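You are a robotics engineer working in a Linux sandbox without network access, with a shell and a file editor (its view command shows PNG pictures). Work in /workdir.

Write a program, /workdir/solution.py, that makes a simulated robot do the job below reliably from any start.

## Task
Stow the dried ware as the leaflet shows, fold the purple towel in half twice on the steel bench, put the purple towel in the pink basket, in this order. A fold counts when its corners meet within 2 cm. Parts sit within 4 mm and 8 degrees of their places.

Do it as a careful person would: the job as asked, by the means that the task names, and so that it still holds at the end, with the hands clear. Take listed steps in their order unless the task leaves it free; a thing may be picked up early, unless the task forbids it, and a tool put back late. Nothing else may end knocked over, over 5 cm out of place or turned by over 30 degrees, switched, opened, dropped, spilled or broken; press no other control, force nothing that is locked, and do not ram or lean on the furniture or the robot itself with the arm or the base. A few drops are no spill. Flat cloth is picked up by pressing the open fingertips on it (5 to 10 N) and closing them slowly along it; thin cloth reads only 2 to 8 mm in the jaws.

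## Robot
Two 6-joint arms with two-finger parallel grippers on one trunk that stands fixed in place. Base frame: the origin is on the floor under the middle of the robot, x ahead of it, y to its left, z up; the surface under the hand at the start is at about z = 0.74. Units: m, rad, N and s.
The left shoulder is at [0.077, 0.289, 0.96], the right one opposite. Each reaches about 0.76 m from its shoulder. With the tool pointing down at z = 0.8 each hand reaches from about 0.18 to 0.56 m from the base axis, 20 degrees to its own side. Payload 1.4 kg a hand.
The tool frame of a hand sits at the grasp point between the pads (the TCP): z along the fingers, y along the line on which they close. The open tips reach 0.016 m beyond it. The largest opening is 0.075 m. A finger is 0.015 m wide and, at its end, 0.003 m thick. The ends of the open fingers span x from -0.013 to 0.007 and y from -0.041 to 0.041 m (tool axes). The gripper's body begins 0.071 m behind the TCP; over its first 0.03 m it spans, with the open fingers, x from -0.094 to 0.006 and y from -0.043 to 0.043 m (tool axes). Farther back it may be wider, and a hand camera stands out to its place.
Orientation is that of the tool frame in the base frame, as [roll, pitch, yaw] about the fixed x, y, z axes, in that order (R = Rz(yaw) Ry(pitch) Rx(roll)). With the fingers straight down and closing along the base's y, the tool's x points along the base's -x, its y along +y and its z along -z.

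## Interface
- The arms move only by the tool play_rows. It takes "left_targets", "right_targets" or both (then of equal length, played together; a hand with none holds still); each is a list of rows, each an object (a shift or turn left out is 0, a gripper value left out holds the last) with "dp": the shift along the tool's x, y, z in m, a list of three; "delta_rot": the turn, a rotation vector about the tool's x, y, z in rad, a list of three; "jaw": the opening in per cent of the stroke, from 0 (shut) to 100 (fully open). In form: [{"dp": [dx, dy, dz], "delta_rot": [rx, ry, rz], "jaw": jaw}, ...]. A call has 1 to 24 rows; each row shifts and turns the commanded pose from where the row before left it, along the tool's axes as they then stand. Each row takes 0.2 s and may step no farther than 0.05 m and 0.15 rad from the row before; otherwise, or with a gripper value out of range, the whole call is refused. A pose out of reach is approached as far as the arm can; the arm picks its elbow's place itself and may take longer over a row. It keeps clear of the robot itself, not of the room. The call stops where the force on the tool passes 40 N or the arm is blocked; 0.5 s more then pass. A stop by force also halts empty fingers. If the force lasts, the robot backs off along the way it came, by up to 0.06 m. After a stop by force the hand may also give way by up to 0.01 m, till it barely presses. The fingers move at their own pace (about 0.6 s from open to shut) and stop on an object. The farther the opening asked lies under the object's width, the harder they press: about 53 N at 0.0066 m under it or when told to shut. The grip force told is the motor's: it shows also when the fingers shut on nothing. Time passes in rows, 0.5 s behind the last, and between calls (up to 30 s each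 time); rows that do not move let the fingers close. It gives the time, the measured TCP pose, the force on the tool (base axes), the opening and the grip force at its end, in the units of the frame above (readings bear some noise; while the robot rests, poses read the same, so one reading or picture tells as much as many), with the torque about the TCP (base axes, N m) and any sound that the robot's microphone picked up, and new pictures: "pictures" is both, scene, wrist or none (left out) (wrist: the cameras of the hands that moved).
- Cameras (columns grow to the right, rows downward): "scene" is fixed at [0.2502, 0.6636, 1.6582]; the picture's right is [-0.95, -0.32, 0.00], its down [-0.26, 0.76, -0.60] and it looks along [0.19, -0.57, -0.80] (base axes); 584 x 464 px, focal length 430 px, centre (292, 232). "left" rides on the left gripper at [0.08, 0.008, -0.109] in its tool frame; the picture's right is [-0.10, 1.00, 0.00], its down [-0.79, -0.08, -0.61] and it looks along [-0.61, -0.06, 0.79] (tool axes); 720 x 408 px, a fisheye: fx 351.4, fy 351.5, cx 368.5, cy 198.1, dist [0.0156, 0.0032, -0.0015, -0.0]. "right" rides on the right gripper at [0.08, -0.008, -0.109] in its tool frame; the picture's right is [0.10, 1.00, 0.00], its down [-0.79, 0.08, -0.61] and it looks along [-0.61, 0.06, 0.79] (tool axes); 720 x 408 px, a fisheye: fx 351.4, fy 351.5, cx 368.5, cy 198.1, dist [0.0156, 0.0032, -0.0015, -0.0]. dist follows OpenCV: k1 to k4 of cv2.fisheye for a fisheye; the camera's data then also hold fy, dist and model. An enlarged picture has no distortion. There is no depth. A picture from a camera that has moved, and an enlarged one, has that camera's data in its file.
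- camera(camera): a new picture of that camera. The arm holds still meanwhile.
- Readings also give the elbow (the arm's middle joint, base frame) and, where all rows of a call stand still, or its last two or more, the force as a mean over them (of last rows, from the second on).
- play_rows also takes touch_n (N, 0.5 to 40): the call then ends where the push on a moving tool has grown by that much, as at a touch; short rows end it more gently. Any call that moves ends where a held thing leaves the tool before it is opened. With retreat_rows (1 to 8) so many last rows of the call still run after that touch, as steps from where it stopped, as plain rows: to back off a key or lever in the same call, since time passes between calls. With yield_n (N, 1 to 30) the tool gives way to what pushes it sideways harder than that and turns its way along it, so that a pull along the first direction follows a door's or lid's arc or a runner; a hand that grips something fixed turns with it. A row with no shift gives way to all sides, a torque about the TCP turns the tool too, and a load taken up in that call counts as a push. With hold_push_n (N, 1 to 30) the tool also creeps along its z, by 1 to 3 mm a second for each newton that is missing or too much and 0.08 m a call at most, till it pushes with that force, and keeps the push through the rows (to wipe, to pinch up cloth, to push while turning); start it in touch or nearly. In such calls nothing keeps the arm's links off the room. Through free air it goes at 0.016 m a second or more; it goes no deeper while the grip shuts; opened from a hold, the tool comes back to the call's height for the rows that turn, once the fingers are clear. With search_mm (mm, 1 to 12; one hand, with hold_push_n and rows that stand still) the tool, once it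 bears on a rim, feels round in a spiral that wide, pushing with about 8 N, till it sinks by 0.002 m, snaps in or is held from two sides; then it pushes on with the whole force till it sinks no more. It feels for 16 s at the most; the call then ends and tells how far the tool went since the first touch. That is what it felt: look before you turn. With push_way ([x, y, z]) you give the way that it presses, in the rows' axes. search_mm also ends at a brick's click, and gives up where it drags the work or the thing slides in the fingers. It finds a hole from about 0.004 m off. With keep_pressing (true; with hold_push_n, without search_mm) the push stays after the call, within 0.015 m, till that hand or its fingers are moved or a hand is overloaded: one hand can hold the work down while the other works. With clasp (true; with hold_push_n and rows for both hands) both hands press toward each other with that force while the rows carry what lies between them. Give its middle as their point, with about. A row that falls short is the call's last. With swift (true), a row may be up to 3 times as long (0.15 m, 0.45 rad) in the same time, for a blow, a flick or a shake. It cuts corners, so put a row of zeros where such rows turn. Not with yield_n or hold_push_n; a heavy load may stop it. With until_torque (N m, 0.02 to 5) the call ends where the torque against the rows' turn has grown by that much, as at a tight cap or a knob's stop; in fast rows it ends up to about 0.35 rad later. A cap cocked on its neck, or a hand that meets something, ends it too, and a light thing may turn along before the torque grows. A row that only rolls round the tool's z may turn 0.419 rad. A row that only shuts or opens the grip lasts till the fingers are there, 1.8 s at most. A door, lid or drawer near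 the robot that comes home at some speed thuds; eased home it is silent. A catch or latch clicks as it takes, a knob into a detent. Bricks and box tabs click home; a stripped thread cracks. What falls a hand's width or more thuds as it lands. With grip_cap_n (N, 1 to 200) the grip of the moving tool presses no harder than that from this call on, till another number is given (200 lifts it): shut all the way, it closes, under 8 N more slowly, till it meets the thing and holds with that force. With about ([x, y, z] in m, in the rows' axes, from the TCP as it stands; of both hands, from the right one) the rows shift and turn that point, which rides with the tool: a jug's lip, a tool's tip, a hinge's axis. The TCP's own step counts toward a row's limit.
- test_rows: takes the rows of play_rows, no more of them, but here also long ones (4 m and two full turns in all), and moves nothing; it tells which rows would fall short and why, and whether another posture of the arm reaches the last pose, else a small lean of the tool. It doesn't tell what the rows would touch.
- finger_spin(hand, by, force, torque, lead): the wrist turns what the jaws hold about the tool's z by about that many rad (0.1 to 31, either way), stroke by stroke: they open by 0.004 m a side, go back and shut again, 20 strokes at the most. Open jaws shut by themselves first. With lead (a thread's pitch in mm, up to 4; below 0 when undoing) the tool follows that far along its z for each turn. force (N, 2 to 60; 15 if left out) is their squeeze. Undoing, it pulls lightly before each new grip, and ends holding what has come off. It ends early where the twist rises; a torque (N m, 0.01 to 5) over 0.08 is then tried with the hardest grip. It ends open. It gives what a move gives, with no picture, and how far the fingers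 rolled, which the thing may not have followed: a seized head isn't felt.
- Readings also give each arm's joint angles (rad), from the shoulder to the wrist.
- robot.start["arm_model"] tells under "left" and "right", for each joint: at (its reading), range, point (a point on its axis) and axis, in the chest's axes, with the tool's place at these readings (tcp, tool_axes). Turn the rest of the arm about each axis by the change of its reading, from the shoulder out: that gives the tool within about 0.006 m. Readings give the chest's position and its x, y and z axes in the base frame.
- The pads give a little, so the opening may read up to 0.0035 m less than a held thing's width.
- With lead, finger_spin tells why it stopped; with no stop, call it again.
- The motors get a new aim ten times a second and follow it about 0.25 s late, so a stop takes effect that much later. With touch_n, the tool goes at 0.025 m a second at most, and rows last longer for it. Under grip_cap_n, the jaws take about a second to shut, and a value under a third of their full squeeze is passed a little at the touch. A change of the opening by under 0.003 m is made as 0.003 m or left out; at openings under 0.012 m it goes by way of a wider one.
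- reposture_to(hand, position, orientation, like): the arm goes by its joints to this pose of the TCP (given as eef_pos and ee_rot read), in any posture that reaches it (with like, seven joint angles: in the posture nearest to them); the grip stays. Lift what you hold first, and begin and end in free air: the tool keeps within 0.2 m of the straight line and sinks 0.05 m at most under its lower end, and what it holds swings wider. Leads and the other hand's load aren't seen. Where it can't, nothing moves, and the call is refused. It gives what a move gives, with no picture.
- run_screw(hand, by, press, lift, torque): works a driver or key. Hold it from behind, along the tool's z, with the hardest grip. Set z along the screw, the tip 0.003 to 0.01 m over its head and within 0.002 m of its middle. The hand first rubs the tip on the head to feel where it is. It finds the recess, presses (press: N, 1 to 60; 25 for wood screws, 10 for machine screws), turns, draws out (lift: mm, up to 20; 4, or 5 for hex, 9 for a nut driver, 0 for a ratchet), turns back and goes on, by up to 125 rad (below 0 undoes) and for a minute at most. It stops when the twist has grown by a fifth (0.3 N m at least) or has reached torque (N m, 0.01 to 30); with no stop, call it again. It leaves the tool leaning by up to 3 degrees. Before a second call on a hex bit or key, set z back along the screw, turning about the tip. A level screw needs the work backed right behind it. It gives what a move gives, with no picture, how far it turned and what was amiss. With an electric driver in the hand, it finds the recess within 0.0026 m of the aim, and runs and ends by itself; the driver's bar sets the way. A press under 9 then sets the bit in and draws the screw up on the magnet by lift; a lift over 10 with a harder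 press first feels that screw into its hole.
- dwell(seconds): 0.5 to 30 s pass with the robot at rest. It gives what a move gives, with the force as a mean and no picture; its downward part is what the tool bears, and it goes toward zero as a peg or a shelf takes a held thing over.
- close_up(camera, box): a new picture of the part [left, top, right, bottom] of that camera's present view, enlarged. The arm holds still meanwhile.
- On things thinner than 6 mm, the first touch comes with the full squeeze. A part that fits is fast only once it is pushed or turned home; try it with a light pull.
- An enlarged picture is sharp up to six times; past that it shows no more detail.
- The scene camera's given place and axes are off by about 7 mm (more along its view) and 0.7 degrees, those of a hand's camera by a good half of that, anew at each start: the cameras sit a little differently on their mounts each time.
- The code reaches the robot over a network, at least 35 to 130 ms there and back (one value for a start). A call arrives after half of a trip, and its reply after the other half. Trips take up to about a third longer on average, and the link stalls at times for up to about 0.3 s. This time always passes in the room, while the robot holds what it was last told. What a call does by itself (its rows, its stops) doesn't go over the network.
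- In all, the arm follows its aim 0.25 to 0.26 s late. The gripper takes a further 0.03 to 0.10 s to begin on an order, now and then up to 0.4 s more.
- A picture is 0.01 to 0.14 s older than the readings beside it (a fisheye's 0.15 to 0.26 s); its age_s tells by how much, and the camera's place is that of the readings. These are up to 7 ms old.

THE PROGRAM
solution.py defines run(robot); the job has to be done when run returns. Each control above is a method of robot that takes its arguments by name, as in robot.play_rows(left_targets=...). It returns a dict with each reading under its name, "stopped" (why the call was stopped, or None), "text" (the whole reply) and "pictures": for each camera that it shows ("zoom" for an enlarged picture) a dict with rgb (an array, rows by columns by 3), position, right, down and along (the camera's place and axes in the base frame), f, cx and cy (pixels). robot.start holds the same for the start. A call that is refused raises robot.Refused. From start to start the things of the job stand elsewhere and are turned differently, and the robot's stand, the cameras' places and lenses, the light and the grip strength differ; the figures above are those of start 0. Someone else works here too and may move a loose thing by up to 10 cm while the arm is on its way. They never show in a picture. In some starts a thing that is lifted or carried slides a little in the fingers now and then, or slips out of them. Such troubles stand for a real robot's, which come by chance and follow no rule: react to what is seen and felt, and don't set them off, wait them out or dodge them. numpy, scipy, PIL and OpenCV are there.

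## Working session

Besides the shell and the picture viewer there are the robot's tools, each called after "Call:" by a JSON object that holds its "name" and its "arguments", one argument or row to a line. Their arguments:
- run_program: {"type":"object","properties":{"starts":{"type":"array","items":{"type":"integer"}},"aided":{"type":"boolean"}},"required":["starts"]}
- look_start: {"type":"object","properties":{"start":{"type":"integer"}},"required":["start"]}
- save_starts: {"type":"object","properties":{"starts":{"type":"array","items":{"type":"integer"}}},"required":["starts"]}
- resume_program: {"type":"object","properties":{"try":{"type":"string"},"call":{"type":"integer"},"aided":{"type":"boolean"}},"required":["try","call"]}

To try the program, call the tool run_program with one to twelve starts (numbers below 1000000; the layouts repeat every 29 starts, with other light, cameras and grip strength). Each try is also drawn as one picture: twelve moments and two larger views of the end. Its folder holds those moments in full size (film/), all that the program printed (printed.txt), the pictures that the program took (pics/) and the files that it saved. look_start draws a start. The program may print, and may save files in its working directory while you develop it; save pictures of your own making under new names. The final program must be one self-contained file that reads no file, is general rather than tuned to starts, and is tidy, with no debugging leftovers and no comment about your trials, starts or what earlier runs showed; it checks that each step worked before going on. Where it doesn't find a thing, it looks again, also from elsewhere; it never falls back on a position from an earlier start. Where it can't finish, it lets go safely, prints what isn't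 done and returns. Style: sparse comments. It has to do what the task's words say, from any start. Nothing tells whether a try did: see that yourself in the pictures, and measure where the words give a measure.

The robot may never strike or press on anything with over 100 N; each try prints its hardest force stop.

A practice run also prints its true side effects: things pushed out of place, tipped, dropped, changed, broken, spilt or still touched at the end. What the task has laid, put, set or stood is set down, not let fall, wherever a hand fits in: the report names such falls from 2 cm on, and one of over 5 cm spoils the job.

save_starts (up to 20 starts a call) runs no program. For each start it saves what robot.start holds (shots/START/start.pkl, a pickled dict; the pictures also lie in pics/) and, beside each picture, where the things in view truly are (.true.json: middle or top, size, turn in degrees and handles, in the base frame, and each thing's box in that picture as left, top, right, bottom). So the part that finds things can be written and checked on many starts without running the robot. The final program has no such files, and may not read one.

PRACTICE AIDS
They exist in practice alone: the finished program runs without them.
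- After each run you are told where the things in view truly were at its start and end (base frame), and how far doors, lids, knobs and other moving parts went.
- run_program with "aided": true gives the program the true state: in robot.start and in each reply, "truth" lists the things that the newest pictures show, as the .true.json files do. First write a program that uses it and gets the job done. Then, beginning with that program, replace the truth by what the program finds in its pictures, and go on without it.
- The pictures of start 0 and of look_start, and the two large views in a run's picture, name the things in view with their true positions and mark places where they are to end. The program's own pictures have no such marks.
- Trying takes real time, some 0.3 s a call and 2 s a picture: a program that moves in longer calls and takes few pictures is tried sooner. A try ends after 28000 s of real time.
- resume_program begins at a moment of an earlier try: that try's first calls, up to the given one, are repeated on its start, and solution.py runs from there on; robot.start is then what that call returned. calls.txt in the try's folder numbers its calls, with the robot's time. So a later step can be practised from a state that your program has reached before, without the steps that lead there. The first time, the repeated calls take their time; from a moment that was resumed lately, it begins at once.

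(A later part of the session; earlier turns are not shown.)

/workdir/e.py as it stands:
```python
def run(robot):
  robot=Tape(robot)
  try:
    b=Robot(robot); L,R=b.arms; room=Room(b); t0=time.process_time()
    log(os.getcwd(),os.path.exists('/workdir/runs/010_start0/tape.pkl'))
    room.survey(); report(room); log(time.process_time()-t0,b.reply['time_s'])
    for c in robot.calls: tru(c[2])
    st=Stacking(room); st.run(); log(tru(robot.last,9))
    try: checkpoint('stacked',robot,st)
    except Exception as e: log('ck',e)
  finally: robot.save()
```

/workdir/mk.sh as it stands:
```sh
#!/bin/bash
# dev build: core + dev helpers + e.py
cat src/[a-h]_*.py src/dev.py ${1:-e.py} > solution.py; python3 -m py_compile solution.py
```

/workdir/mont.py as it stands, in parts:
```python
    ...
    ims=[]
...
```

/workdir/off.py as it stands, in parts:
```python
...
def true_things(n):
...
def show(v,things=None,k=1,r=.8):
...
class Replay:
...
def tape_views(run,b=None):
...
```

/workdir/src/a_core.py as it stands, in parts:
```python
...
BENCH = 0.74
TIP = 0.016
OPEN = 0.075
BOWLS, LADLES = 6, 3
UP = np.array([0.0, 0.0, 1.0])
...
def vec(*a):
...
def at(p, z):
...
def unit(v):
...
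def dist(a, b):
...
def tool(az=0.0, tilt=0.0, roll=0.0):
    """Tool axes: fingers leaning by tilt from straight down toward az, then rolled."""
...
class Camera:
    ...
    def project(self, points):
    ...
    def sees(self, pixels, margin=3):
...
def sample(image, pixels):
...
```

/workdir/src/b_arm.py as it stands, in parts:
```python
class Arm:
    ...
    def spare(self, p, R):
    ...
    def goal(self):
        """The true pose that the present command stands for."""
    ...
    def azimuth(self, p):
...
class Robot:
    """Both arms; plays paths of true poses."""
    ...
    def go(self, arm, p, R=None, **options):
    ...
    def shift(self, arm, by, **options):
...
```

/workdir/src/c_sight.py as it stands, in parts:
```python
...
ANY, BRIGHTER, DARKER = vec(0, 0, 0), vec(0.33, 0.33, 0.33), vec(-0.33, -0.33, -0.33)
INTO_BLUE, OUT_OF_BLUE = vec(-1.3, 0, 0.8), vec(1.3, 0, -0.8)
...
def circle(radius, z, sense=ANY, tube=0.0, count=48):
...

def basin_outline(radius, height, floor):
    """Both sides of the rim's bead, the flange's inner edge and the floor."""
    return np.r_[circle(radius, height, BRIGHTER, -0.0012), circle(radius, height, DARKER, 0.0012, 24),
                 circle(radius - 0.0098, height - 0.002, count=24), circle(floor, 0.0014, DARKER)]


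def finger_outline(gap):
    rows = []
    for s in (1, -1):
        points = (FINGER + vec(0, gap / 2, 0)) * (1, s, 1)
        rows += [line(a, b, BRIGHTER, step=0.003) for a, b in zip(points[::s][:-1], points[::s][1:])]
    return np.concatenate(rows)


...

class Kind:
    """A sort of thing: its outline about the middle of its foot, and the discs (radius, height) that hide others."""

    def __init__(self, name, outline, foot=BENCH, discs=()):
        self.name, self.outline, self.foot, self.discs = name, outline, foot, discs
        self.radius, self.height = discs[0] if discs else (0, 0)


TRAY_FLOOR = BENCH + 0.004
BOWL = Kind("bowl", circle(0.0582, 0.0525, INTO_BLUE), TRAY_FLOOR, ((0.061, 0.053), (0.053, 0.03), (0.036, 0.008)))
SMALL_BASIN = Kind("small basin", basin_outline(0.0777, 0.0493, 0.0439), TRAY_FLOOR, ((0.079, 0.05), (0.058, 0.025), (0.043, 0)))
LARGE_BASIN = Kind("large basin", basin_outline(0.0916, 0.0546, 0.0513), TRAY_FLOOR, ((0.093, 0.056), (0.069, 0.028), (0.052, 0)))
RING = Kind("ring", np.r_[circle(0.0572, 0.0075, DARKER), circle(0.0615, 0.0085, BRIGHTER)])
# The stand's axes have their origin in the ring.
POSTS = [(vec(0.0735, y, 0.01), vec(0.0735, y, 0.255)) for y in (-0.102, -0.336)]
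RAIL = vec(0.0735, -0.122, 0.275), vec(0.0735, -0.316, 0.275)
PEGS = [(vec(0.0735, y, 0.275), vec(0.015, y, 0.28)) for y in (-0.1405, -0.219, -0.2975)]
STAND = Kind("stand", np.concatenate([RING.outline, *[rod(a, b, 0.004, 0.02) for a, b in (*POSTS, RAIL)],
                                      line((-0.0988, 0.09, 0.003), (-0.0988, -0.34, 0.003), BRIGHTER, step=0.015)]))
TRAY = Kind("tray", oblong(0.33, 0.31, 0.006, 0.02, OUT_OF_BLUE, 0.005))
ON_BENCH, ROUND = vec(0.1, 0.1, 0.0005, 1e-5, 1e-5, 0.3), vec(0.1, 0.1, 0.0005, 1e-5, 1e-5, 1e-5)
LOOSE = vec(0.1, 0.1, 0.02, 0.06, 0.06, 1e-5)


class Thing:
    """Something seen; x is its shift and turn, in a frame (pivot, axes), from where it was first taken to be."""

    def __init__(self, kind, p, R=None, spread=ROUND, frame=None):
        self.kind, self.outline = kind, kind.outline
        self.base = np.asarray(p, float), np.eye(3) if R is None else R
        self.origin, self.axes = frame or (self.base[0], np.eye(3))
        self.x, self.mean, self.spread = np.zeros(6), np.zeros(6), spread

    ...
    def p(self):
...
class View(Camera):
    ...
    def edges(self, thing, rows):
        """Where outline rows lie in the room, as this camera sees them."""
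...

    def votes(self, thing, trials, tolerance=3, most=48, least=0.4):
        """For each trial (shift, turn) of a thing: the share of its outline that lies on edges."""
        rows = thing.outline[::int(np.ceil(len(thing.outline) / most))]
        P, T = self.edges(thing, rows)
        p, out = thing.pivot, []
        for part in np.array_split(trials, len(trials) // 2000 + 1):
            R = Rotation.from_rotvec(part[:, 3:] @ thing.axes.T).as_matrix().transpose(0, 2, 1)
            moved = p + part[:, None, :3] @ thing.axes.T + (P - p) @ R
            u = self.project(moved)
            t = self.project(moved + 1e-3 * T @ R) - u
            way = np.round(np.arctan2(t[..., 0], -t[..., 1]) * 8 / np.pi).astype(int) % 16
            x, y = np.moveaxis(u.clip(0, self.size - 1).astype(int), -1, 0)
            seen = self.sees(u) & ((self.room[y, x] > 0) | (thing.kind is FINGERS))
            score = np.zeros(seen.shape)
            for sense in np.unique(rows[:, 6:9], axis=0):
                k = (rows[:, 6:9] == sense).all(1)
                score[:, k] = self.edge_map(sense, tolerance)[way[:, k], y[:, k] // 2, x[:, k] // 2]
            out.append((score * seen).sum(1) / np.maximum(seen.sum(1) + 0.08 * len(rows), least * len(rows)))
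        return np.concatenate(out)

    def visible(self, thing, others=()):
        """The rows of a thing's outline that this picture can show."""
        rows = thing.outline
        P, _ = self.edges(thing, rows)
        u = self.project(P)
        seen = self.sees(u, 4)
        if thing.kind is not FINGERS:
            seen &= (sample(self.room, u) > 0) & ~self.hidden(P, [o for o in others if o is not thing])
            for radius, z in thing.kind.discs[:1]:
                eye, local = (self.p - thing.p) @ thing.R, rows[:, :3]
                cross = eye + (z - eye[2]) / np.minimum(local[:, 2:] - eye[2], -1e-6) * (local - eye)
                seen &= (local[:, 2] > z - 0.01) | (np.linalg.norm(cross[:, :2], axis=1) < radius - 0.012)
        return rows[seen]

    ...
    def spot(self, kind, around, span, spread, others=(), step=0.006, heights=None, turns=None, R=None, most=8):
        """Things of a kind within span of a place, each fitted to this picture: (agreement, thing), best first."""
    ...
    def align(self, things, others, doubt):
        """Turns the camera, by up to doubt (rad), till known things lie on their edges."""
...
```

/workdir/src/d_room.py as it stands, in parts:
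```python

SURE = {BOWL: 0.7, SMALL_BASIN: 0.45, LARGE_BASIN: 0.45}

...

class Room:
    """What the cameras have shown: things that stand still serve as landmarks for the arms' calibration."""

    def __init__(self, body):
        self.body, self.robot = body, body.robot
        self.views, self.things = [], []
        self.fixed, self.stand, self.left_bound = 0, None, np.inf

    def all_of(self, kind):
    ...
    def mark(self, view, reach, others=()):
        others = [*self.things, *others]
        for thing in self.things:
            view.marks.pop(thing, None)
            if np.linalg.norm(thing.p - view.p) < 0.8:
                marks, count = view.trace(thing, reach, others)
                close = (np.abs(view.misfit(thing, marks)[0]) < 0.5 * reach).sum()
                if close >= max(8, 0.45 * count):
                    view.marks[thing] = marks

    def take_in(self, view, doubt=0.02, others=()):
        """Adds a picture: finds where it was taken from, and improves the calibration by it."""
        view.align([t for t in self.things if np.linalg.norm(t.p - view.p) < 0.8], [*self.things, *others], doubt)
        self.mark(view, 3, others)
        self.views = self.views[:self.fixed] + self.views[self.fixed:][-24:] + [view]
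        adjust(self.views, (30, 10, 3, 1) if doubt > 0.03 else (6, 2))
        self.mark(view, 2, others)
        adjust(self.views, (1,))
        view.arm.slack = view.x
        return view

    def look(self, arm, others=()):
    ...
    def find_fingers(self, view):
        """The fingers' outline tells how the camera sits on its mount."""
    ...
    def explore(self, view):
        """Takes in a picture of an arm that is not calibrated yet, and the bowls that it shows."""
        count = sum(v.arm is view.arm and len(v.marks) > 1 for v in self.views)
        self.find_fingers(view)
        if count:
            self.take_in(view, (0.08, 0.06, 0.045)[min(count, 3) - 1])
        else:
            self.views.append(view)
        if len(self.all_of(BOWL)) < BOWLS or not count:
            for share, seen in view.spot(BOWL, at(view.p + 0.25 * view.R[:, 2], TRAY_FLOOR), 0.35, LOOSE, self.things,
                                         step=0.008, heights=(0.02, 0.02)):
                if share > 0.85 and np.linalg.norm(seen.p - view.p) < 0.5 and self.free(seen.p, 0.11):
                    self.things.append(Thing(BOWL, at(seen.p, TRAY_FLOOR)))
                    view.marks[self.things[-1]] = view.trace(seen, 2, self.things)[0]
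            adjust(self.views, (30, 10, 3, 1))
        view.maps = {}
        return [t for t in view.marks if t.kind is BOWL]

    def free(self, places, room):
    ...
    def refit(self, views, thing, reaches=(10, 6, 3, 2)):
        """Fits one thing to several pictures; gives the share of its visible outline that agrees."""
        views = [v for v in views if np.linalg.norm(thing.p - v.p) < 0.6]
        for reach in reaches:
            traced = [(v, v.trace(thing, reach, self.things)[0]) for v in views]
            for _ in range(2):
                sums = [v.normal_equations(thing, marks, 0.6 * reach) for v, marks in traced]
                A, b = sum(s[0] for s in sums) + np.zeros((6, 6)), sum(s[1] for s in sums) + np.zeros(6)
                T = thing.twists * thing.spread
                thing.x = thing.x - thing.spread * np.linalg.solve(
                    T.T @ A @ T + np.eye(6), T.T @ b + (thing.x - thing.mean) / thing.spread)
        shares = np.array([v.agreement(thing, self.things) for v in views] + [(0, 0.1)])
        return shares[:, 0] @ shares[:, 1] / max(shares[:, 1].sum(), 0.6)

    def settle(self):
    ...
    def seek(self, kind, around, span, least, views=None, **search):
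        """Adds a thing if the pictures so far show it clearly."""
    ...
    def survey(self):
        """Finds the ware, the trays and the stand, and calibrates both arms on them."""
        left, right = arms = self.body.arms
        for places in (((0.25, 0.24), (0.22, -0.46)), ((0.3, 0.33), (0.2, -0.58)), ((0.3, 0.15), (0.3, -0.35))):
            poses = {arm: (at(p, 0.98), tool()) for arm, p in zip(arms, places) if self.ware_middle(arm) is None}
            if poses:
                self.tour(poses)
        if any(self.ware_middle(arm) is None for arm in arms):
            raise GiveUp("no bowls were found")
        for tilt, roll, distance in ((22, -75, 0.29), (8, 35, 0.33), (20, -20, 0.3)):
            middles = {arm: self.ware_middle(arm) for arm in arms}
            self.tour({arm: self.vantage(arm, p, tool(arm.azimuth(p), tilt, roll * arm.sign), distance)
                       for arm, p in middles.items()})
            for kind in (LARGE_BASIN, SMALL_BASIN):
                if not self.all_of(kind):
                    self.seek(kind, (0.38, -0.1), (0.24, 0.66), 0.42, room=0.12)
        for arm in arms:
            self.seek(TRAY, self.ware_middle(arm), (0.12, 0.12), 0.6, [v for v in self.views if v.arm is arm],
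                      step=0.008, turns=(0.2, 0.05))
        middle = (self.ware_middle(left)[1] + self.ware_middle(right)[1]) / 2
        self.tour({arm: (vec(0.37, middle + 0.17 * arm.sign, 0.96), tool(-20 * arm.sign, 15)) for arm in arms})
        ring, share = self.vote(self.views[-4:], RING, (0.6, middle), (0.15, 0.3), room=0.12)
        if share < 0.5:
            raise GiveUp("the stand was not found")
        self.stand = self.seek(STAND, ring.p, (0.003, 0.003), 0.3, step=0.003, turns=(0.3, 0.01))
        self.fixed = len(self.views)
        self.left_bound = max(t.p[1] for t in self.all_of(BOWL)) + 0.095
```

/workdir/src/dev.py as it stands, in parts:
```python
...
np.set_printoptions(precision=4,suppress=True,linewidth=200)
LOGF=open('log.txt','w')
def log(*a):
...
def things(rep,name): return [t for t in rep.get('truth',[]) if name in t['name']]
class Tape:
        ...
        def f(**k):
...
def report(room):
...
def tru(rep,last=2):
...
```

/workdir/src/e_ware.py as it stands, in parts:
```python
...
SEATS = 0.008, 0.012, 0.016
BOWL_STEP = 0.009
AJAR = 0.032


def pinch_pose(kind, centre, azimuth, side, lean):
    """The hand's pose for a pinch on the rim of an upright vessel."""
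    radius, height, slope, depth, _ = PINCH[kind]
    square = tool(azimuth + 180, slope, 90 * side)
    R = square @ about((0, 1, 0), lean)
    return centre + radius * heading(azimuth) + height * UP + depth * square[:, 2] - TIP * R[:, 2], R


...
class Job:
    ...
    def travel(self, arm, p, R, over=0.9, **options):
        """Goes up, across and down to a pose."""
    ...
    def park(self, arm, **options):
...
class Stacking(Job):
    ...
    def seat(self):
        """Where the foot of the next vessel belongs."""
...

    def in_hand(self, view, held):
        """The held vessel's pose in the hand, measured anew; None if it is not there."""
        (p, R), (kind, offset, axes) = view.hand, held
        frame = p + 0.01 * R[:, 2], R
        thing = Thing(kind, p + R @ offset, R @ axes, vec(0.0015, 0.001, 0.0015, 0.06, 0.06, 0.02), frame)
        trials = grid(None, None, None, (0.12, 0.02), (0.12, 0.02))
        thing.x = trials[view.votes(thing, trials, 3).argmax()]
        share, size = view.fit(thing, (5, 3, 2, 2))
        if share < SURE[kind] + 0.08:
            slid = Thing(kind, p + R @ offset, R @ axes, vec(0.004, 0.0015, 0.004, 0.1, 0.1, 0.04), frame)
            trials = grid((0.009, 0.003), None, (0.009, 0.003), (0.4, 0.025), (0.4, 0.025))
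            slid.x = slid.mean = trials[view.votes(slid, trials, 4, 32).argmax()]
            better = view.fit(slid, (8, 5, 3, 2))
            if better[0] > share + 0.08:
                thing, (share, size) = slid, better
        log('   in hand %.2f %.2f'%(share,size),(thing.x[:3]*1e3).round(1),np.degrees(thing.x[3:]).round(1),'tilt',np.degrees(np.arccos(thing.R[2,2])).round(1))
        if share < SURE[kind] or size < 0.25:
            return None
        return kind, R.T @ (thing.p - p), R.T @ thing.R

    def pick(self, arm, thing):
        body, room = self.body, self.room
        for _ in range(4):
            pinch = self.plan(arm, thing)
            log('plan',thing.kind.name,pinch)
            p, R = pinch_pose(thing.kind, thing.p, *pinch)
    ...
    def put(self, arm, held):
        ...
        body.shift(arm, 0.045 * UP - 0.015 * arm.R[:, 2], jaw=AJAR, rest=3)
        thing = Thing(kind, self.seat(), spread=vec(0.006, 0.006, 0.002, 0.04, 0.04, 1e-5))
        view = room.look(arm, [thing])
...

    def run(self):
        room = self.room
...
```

```bash
cd /workdir && python3 - <<'E'
s=open('src/c_sight.py').read()
a=s.index('def basin_outline'); b=s.index('def finger_outline')
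s=s[:a]+s[b:]
a=s.index('class Kind:'); b=s.index('RING = Kind(')
s=s[:a]+'''class Kind:
    """A sort of thing: its outline about the middle of its foot, the finer one that shows from close by,
    and the discs (radius, height) by which it hides others."""

    def __init__(self, name, outline, foot=BENCH, discs=(), detail=None):
        self.name, self.outline, self.foot, self.discs = name, outline, foot, discs
        self.detail = outline if detail is None else detail
        self.radius, self.height = discs[0] if discs else (0, 0)


def basin(name, radius, height, floor):
    """A steel basin shows both sides of its rim's bead, its flange's inner edge and rings on its floor."""
    flange = circle(radius - 0.0098, height - 0.002)
    outline = np.r_[circle(radius, height, BRIGHTER, -0.0012), circle(radius, height, DARKER, 0.0012, 24),
                    flange[::2], circle(floor, 0.0014, DARKER)]
    detail = np.r_[circle(radius, height, ANY, -0.0012), circle(radius, height, ANY, 0.0012), flange, circle(floor, 0.0014),
                   circle(1.113 * floor, 0.0052)[::2], circle(0.44 * floor, 0.0014)[::2], circle(0.531 * floor, 0.0014)[::2]]
    return Kind(name, outline, TRAY_FLOOR, ((radius + 0.001, height + 0.001), (0.75 * radius, height / 2), (floor, 0)), detail)


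TRAY_FLOOR = BENCH + 0.004
BOWL = Kind("bowl", circle(0.0582, 0.0525, INTO_BLUE), TRAY_FLOOR, ((0.061, 0.053), (0.053, 0.03), (0.036, 0.008)),
            circle(0.0582, 0.0525, INTO_BLUE, count=96))
SMALL_BASIN = basin("small basin", 0.0777, 0.0493, 0.0439)
LARGE_BASIN = basin("large basin", 0.0916, 0.0546, 0.0513)
'''+s[b:]
s=s.replace('''POSTS = [(vec(0.0735, y, 0.01), vec(0.0735, y, 0.255)) for y in (-0.102, -0.336)]''','''POSTS = [(vec(0.0735, y, 0.01), vec(0.0735, y, 0.255)) for y in (-0.102, -0.3365)]''')
s=s.replace("for y in (-0.1405, -0.219, -0.2975)]","for y in (-0.137, -0.217, -0.297)]")
s=s.replace('''    def visible(self, thing, others=()):
        """The rows of a thing's outline that this picture can show."""
        rows = thing.outline
''','''    def visible(self, thing, others=(), rows=None):
        """The rows of a thing's outline that this picture can show."""
        rows = thing.outline if rows is None else rows
''')
s=s.replace('''        p, out = thing.pivot, []
        for part in np.array_split(trials, len(trials) // 2000 + 1):
            R = Rotation.from_rotvec(part[:, 3:] @ thing.axes.T).as_matrix().transpose(0, 2, 1)
            moved = p + part[:, None, :3] @ thing.axes.T + (P - p) @ R
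            u = self.project(moved)
            t = self.project(moved + 1e-3 * T @ R) - u
''','''        out = []
        for part in np.array_split(trials, len(trials) // 2000 + 1):
            u, t = self.tried(thing, rows, part)
''').replace('''        rows = thing.outline[::int(np.ceil(len(thing.outline) / most))]
        P, T = self.edges(thing, rows)
''','''        rows = thing.outline[::int(np.ceil(len(thing.outline) / most))]
''')
s=s.replace('''    def votes(self, thing''','''    def tried(self, thing, rows, trials):
        """Pixels and directions of outline rows for each trial (shift, turn) of a thing."""
        P, T = self.edges(thing, rows)
        R = Rotation.from_rotvec(trials[:, 3:] @ thing.axes.T).as_matrix().transpose(0, 2, 1)
        moved = thing.pivot + trials[:, None, :3] @ thing.axes.T + (P - thing.pivot) @ R
        u = self.project(moved)
        return u, unit(self.project(moved + 1e-4 * T @ R) - u)

    def sharpness(self, thing, rows, trials):
        """For each trial: how steeply the picture changes across the outline, from 0 to 1."""
        if "slopes" not in self.maps:
            level = np.log(self.image + 15) * self.grain / 8
            self.maps["slopes"] = cv2.Sobel(level, -1, 1, 0), cv2.Sobel(level, -1, 0, 1)
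        u, t = self.tried(thing, rows, trials)
        g = sample(self.maps["slopes"][1], u) * t[..., :1] - sample(self.maps["slopes"][0], u) * t[..., 1:]
        m = np.where(rows[:, 6:9].any(1), (g * rows[:, 6:9]).sum(-1).clip(0), np.sqrt((g ** 2).mean(-1)))
        return (m / (m + 0.04)).mean(1)

    def polish(self, thing, others=(), first=1500):
        """Searches a thing's spread for the sharpest fit of its fine outline; gives how far that fit stands out."""
        chance, spread, usual = np.random.default_rng(0), thing.spread, None
        for count in (first, *[250] * 9):
            rows = self.visible(thing, others, thing.kind.detail)
            if len(rows) < 0.2 * len(thing.kind.detail):
                return 0.0
            trials = np.r_[np.zeros((1, 6)), chance.normal(size=(count, 6)) * spread]
            score = self.sharpness(thing, rows, trials)
            best = (300 * score - (((thing.x + trials - thing.mean) / thing.spread) ** 2).sum(1) / 2).argmax()
            thing.x = thing.x + trials[best]
            spread = spread * (0.4 if count == first else 0.7)
        around = chance.normal(size=(100, 6)) * (0.008, 0.008, 0.008, 0, 0, 0)
        return score[best] - np.median(self.sharpness(thing, rows, around))

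    def votes(self, thing''').replace("chance, spread, usual = np.random.default_rng(0), thing.spread, None","chance, spread = np.random.default_rng(0), thing.spread")
s=s.replace('''        self.kind, self.outline = kind, kind.outline
''','''        self.kind, self.outline, self.landmark = kind, kind.outline, True
''')
open('src/c_sight.py','w').write(s)

s=open('src/d_room.py').read()
s=s.replace('''            if np.linalg.norm(thing.p - view.p) < 0.8:
                marks''','''            if thing.landmark and np.linalg.norm(thing.p - view.p) < 0.8:
                marks''')
s=s.replace("view.align([t for t in self.things if np.linalg.norm(t.p - view.p) < 0.8], [*self.things, *others], doubt)",
"view.align([t for t in self.things if t.landmark and np.linalg.norm(t.p - view.p) < 0.8], [*self.things, *others], doubt)")
s=s.replace('''                if share > 0.85 and np.linalg.norm(seen.p - view.p) < 0.5 and self.free(seen.p, 0.11):''','''                if share > 0.85 and np.linalg.norm(seen.p - view.p) < 0.5 and self.free(seen.p, 0.11) and glazed(view, seen):''')
s=s.replace('''class Room:''','''def glazed(view, bowl):
    """Whether a bowl's inner wall is evenly light, as a steel basin's is not."""
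    u = view.project(bowl.p + circle(0.05, 0.04, count=24)[:, :3] @ bowl.R.T)
    shades = sample(view.image, u[view.sees(u) & (sample(view.room, u) > 0)]).min(-1)
    return len(shades) > 8 and np.percentile(shades, 25) > 0.6 * np.percentile(shades, 90) and abs(bowl.p[2] - TRAY_FLOOR) < 0.04


class Room:''')
open('src/d_room.py','w').write(s)
E
cat > t13.py <<'E'
from off import *
# how bowls and false bowls look in first views
for run,s in (('011_start0',0),('011_start7',7),('010_start1',1),('012_start2',2),('009_start3',3)):
    b,V=tape_views(run); T=true_things(s)
    for v in V[:6]:
        room=Room(b); room.find_fingers(v)
        for share,seen in v.spot(BOWL,at(v.p+.25*v.R[:,2],TRAY_FLOOR),.35,LOOSE,[],step=.008,heights=(.02,.02)):
            if share>.7 and np.linalg.norm(seen.p-v.p)<.5:
                t=min([t for t in T if t.kind.discs],key=lambda t:dist(t.p,seen.p))
                u=v.project(seen.p+circle(.05,.04,count=24)[:,:3]@seen.R.T); sh=sample(v.image,u[v.sees(u)&(sample(v.room,u)>0)]).min(-1)
                q=np.percentile(sh,[25,90]); ok=glazed(v,seen)
                if t.kind is not BOWL or not ok or q[0]/q[1]<.7: print(run,v.arm.side[0],t.kind.name,'%.2f d%.0f z%.0f'%(share,dist(t.p,seen.p)*1e3,(seen.p[2]-TRAY_FLOOR)*1e3),q.round(),round(q[0]/q[1],2),ok)
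E
python3 t13.py
```

```text
011_start0 l bowl 0.95 d19 z-3 [ 93. 143.] 0.65 True
011_start0 l bowl 0.83 d22 z2 [ 67. 119.] 0.56 False
011_start0 l bowl 1.00 d20 z-8 [ 46. 135.] 0.34 False
011_start0 l bowl 1.00 d12 z-9 [ 79. 119.] 0.66 True
011_start0 l bowl 0.95 d15 z-12 [106. 158.] 0.67 True
011_start0 l bowl 0.88 d23 z-7 [ 28. 119.] 0.24 False
011_start7 l bowl 0.95 d23 z2 [ 92. 187.] 0.49 False
011_start7 l bowl 0.91 d24 z1 [ 94. 134.] 0.7 True
011_start7 l bowl 1.00 d15 z-8 [ 58. 176.] 0.33 False
011_start7 l bowl 0.98 d13 z-14 [52. 91.] 0.58 False
011_start7 l bowl 0.95 d9 z-4 [119. 176.] 0.68 True
011_start7 r small basin 0.86 d46 z22 [ 58. 116.] 0.5 False
011_start7 l bowl 1.00 d16 z-9 [ 53. 122.] 0.44 False
010_start1 l bowl 1.00 d11 z6 [130. 195.] 0.66 True
010_start1 r large basin 0.75 d18 z-18 [ 79. 180.] 0.44 False
010_start1 l bowl 0.89 d18 z2 [ 73. 187.] 0.39 False
010_start1 l bowl 0.95 d23 z-10 [ 53. 170.] 0.31 False
010_start1 l bowl 0.88 d22 z-12 [111. 171.] 0.65 True
012_start2 l bowl 1.00 d16 z-5 [55. 86.] 0.65 True
012_start2 l bowl 1.00 d17 z-14 [ 93. 142.] 0.65 True
012_start2 l bowl 0.87 d18 z-3 [ 29. 120.] 0.24 False
012_start2 l bowl 1.00 d17 z-13 [ 82. 126.] 0.65 True
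012_start2 l bowl 1.00 d16 z-23 [ 36. 140.] 0.26 False
012_start2 l bowl 1.00 d20 z-10 [68. 99.] 0.68 True
009_start3 l bowl 0.97 d17 z2 [123. 206.] 0.6 False
009_start3 l bowl 1.00 d5 z3 [ 77. 121.] 0.64 True
009_start3 l bowl 1.00 d10 z6 [ 39. 172.] 0.23 False
009_start3 l bowl 0.95 d6 z0 [118. 188.] 0.63 True
009_start3 l bowl 0.93 d23 z5 [ 92. 162.] 0.57 False
009_start3 l bowl 0.91 d15 z6 [ 38. 198.] 0.19 False
```

```bash
cd /workdir && python3 - <<'E'
s=open('src/d_room.py').read()
a=s.index('def glazed'); b=s.index('class Room:')
s=s[:a]+s[b:]
s=s.replace("if share > 0.85 and np.linalg.norm(seen.p - view.p) < 0.5 and self.free(seen.p, 0.11) and glazed(view, seen):","if share > 0.87 and np.linalg.norm(seen.p - view.p) < 0.5 and self.free(seen.p, 0.11):")
s=s.replace("SURE = {BOWL: 0.7, SMALL_BASIN: 0.45, LARGE_BASIN: 0.45}","WARE = {BOWL: BOWLS, LARGE_BASIN: 1, SMALL_BASIN: 1}\nSURE = {BOWL: 0.7, SMALL_BASIN: 0.5, LARGE_BASIN: 0.5}")
s=s.replace('''        shares = np.array([v.agreement(thing, self.things) for v in views] + [(0, 0.1)])
        return shares[:, 0] @ shares[:, 1] / max(shares[:, 1].sum(), 0.6)
''','''        return self.agreement(views, thing)

    def agreement(self, views, thing):
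        shares = np.array([v.agreement(thing, self.things) for v in views if np.linalg.norm(thing.p - v.p) < 0.6] + [(0, 0.1)])
        return shares[:, 0] @ shares[:, 1] / max(shares[:, 1].sum(), 0.6)

    def forget(self, thing):
        self.things.remove(thing)
        for view in self.views:
            view.marks.pop(thing, None)

    def take_stock(self):
        """Drops what was wrongly taken for a bowl, and seeks missing ware in the pictures so far."""
        for bowl in self.all_of(BOWL):
            if self.agreement(self.views, bowl) < 0.45:
                self.forget(bowl)
        for kind, count in WARE.items():
            while len(self.all_of(kind)) < count and self.seek(kind, (0.4, -0.1), (0.26, 0.66), SURE[kind] - 0.08, room=0.115):
                pass
        return all(len(self.all_of(kind)) >= count for kind, count in WARE.items())
''')
s=s.replace('''            for kind in (LARGE_BASIN, SMALL_BASIN):
                if not self.all_of(kind):
                    self.seek(kind, (0.38, -0.1), (0.24, 0.66), 0.42, room=0.12)
''','''            self.take_stock()
''')
open('src/d_room.py','w').write(s)

s=open('src/e_ware.py').read()
s=s.replace("depth * square[:, 2] - TIP * R[:, 2], R","depth * square[:, 2] - TIP * R[:, 2] + 0.003 * R[:, 0], R")
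a=s.index('    def in_hand('); b=s.index('    def pick(')
s=s[:a]+'''    def in_hand(self, view, held):
        """The held vessel's pose in the hand, measured anew; None if it is not there."""
        (p, R), (kind, offset, axes) = view.hand, held
        fits = []
        for spread, first in ((vec(0.0015, 0.0012, 0.0015, 0.04, 0.04, 0.02), 1500), (vec(0.003, 0.0015, 0.004, 0.12, 0.15, 0.03), 12000)):
            thing = Thing(kind, p + R @ offset, R @ axes, spread, (p + 0.01 * R[:, 2], R))
            fits.append((view.polish(thing, first=first) - 0.02 * len(fits), thing))
            if fits[0][0] > 1.5 * CLEAR[kind]:
                break
        clear, thing = max(fits, key=lambda f: f[0])
        log('   in hand',np.round([f[0] for f in fits],2),(thing.x[:3]*1e3).round(1),np.degrees(thing.x[3:]).round(1),'tilt',np.degrees(np.arccos(thing.R[2,2])).round(1))
        return (kind, R.T @ (thing.p - p), R.T @ thing.R) if clear > CLEAR[kind] else None

'''+s[b:]
s=s.replace("AJAR = 0.032\n","AJAR = 0.032\nCLEAR = {BOWL: 0.25, SMALL_BASIN: 0.1, LARGE_BASIN: 0.1}\n")
a=s.index("        thing = Thing(kind, self.seat(), spread="); b=s.index("    def run(self)")
s=s[:a]+'''        thing = Thing(kind, self.seat(), spread=vec(0.004, 0.004, 0.002, 0.03, 0.03, 1e-5) if kind is BOWL else vec(0.004, 0.004, 0.001, 0.015, 0.015, 1e-5))
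        view = room.look(arm, [thing])
        clear = view.polish(thing)
        log('   placed %.2f'%clear,((thing.p-at(room.stand.p,BENCH))*1e3).round(1),np.degrees(thing.x[3:5]).round(1),'away',away[:2].round(2),tru(body.robot.last,4))
        thing.landmark = False
        self.stack.append(thing)
        room.things.append(thing)
        if len(self.stack) < 4:
            for _ in range(3):
                if dist(thing.p, room.stand.p) < 0.002:
                    break
                self.drag(thing)

    def measure(self, arm, thing):
        view = self.room.look(arm)
        thing.mean = thing.x * (1, 1, 0, 0, 0, 0)
        clear = view.polish(thing)
        log('   measure %.2f'%clear,((thing.p-at(self.room.stand.p,BENCH))*1e3).round(1),np.degrees(thing.x[3:5]).round(1),arm.force,tru(self.body.robot.last,3))
        return clear

    def drag(self, thing):
        """Slides the top vessel to the middle, with the shut fingertips on its floor."""
        body, room = self.body, self.room
        arm = min(body.arms, key=lambda a: dist(a.foot, thing.p))
        self.park(body.left if arm is body.right else body.right)
        az, floor = arm.azimuth(thing.p), thing.p + FLOORS[thing.kind] * UP
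        R = next(R for R in (tool(az, tilt) for tilt in range(20, 50, 3)) if arm.spare(floor - 0.02 * R[:, 2], R) > 0.1)
        p = floor - TIP * R[:, 2] + 0.005 * R[2, 0] * -UP
        self.travel(arm, p - 0.07 * R[:, 2], R, 0.9, jaw=0)
        body.go(arm, p + 0.006 * UP, R, step=0.015, rest=3)
        self.measure(arm, thing)
        log('   drag',arm.side,np.degrees(np.arccos(-R[2,2])).round(),(arm.p-p)*1e3)
        body.shift(arm, (p[2] - arm.p[2] - 0.008) * UP, step=0.004, rest=3)
        log('   pressed',(arm.p-p)*1e3,(arm.goal()[0]-p)*1e3)
        for _ in range(4):
            self.measure(arm, thing)
            off = at(room.stand.p - thing.p, 0)
            if np.linalg.norm(off) < 0.001:
                break
            body.shift(arm, off, step=0.002, rest=3)
            log('   shifted',(arm.p-p)*1e3)
        body.go(arm, arm.p + 0.006 * UP, step=0.008)
        body.shift(arm, -0.07 * R[:, 2], jaw=OPEN * 0 + 0.0)
        body.shift(arm, 0.03 * UP, jaw=AJAR, rest=3)
        self.measure(arm, thing)

'''+s[b:]
s=s.replace("BOWL_STEP = 0.009\n","BOWL_STEP = 0.009\nFLOORS = {BOWL: 0.009, SMALL_BASIN: 0.004, LARGE_BASIN: 0.004}\n")
open('src/e_ware.py','w').write(s)
E
sed -i 's/log(os.getcwd().*$/pass/' e.py; ./mk.sh; cat > t14.py <<'E'
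from off import *
exec(open('src/dev.py').read().replace("open('log.txt','w')","sys.stdout"))
for run in sys.argv[1:]:
    r=Replay(run); b=Robot(r); room=Room(b); t0=time.time(); room.survey(); report(room); print(time.time()-t0)
E
python3 t14.py 011_start0 2>&1 | cut -c1-330 | tail -3
```

```text
l:fbbbbbsts r:fbbsts l:fbbbbts r:fbslts l:fbbbbbts r:fblt l:fbbbbts r:fbslts l:fbbbsltts r:fbbltts
[('bowl', 233, 161), ('bowl', 233, 364), ('bowl', 344, 262), ('bowl', 455, 161), ('bowl', 233, -614), ('bowl', 455, 363), ('small basin', 258, -441), ('large basin', 415, -579), ('tray', 344, 262), ('tray', 343, -517), ('stand', 589, -5)]
8.2280113697052
```

Call:
{"name": "run_program", "arguments": {
  "starts": [0,7],
  "aided": true
}}

```text
start 0: the program ran to its end; ended at 358 s after 247 calls; force stops 0; side effects: none; picture: runs/013_start0/film.png
truly, at the start (base frame, m): ware stand middle [0.595, -0.131, 0.881], turned -90.0 degrees; large nesting basin middle [0.422, -0.582, 0.773], turned -90.0 degrees; small nesting basin middle [0.265, -0.445, 0.77], turned -90.0 degrees; blue-rimmed rice bowl middle [0.35, 0.26, 0.771], turned -90.0 degrees; blue-rimmed rice bowl middle [0.239, 0.361, 0.771], turned -90.0 degrees; blue-rimmed rice bowl middle [0.239, 0.159, 0.771], turned -90.0 degrees; blue-rimmed rice bowl middle [0.461, 0.361, 0.771], turned -90.0 degrees; blue-rimmed rice bowl middle [0.461, 0.159, 0.771], turned -90.0 degrees; blue-rimmed rice bowl middle [0.24, -0.618, 0.771], turned -90.0 degrees; short ladle middle [0.579, -0.52, 0.753], turned -90.0 degrees; short ladle middle [0.635, -0.56, 0.753], turned 90.0 degrees; short ladle middle [0.691, -0.52, 0.753], turned -90.0 degrees; purple towel middle [0.312, -0.138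, 0.755], its own corners [[0.365, -0.178, 0.741], [0.337, -0.082, 0.741], [0.228, -0.046, 0.742], [0.27, -0.294, 0.745]], 45% lying open; steel bench top [0.57, -0.33, 0.74], turned -90.0 degrees; ware basket top [0.621, 0.234, 0.744], turned -90.0 degrees; blue draining tray middle [0.35, -0.52, 0.745], turned -90.0 degrees
truly, at the end (base frame, m): ware stand middle [0.595, -0.131, 0.881], turned -90.0 degrees; large nesting basin middle [0.596, -0.006, 0.777], turned 2.0 degrees; small nesting basin middle [0.599, -0.008, 0.778], turned 24.0 degrees; blue-rimmed rice bowl middle [0.604, -0.012, 0.806], turned 150.0 degrees; blue-rimmed rice bowl middle [0.604, -0.012, 0.839], turned 125.0 degrees; blue-rimmed rice bowl middle [0.604, -0.012, 0.827], turned 43.0 degrees; blue-rimmed rice bowl middle [0.604, -0.012, 0.817], turned -158.0 degrees; blue-rimmed rice bowl middle [0.604, -0.012, 0.794], turned -35.0 degrees; blue-rimmed rice bowl middle [0.604, -0.012, 0.783], turned 85.0 degrees; short ladle middle [0.579, -0.52, 0.753], turned -90.0 degrees; short ladle middle [0.635, -0.56, 0.753], turned 90.0 degrees; short ladle middle [0.691, -0.52, 0.753], turned -90.0 degrees; purple towel middle [0.312, -0.138, 0.755], its own corners [[0.365, -0.178, 0.741], [0.337, -0.082, 0.741], [0.228, -0.046, 0.742], [0.27, -0.294, 0.745]], 45% lying open; steel bench top [0.57, -0.33, 0.74], turned -90.0 degrees; ware basket top [0.621, 0.234, 0.744], turned -90.0 degrees; pink basket middle [0.621, 0.234, 0.757], turned -90.0 degrees

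start 7: the program crashed; ended at 248 s after 168 calls; force stops 0; side effects: none; picture: runs/013_start7/film.png
truly, at the start (base frame, m): ware stand middle [0.595, -0.18, 0.881], turned -90.0 degrees; large nesting basin middle [0.422, -0.632, 0.773], turned -90.0 degrees; small nesting basin middle [0.265, -0.495, 0.77], turned -90.0 degrees; blue-rimmed rice bowl middle [0.35, 0.21, 0.771], turned -90.0 degrees; blue-rimmed rice bowl middle [0.239, 0.311, 0.771], turned -90.0 degrees; blue-rimmed rice bowl middle [0.239, 0.109, 0.771], turned -90.0 degrees; blue-rimmed rice bowl middle [0.461, 0.311, 0.771], turned -90.0 degrees; blue-rimmed rice bowl middle [0.461, 0.109, 0.771], turned -90.0 degrees; blue-rimmed rice bowl middle [0.24, -0.668, 0.771], turned -90.0 degrees; short ladle middle [0.579, -0.57, 0.753], turned -90.0 degrees; short ladle middle [0.635, -0.61, 0.753], turned 90.0 degrees; short ladle middle [0.691, -0.569, 0.753], turned -90.0 degrees; purple towel middle [0.312, -0.187, 0.755], its own corners [[0.365, -0.227, 0.741], [0.337, -0.132, 0.741], [0.228, -0.096, 0.742], [0.27, -0.344, 0.745]], 45% lying open; steel bench top [0.57, -0.38, 0.74], turned -90.0 degrees; ware basket top [0.621, 0.184, 0.744], turned -90.0 degrees; blue draining tray middle [0.35, -0.57, 0.745], turned -90.0 degrees
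truly, at the end (base frame, m): ware stand middle [0.595, -0.18, 0.881], turned -90.0 degrees; large nesting basin middle [0.595, -0.056, 0.777], turned -2.0 degrees; small nesting basin middle [0.596, -0.056, 0.778], turned 18.0 degrees; blue-rimmed rice bowl middle [0.6, -0.06, 0.802], turned 141.0 degrees; blue-rimmed rice bowl middle [0.239, 0.311, 0.771], turned -90.0 degrees; blue-rimmed rice bowl middle [0.239, 0.109, 0.771], turned -90.0 degrees; blue-rimmed rice bowl middle [0.6, -0.06, 0.814], turned -160.0 degrees; blue-rimmed rice bowl middle [0.6, -0.06, 0.792], turned -16.0 degrees; blue-rimmed rice bowl middle [0.6, -0.06, 0.782], turned 53.0 degrees; short ladle middle [0.579, -0.57, 0.753], turned -90.0 degrees; short ladle middle [0.635, -0.61, 0.753], turned 90.0 degrees; short ladle middle [0.691, -0.569, 0.753], turned -90.0 degrees; purple towel middle [0.312, -0.187, 0.755], its own corners [[0.365, -0.227, 0.741], [0.337, -0.132, 0.741], [0.228, -0.096, 0.742], [0.27, -0.344, 0.745]], 45% lying open; steel bench top [0.57, -0.38, 0.74], turned -90.0 degrees; ware basket top [0.621, 0.184, 0.744], turned -90.0 degrees; blue draining tray middle [0.35, 0.21, 0.745], turned -90.0 degrees
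Traceback (most recent call last):
  File "solution.py", line 1278, in run
    st=Stacking(room); st.run(); log(tru(robot.last,9))
                       ~~~~~~^^
  File "solution.py", line 1204, in run
    self.put(arm, self.pick(arm, thing))
                  ~~~~~~~~~^^^^^^^^^^^^
  File "solution.py", line 1086, in pick
    raise GiveUp("lost")
<run_path>.GiveUp: lost
```

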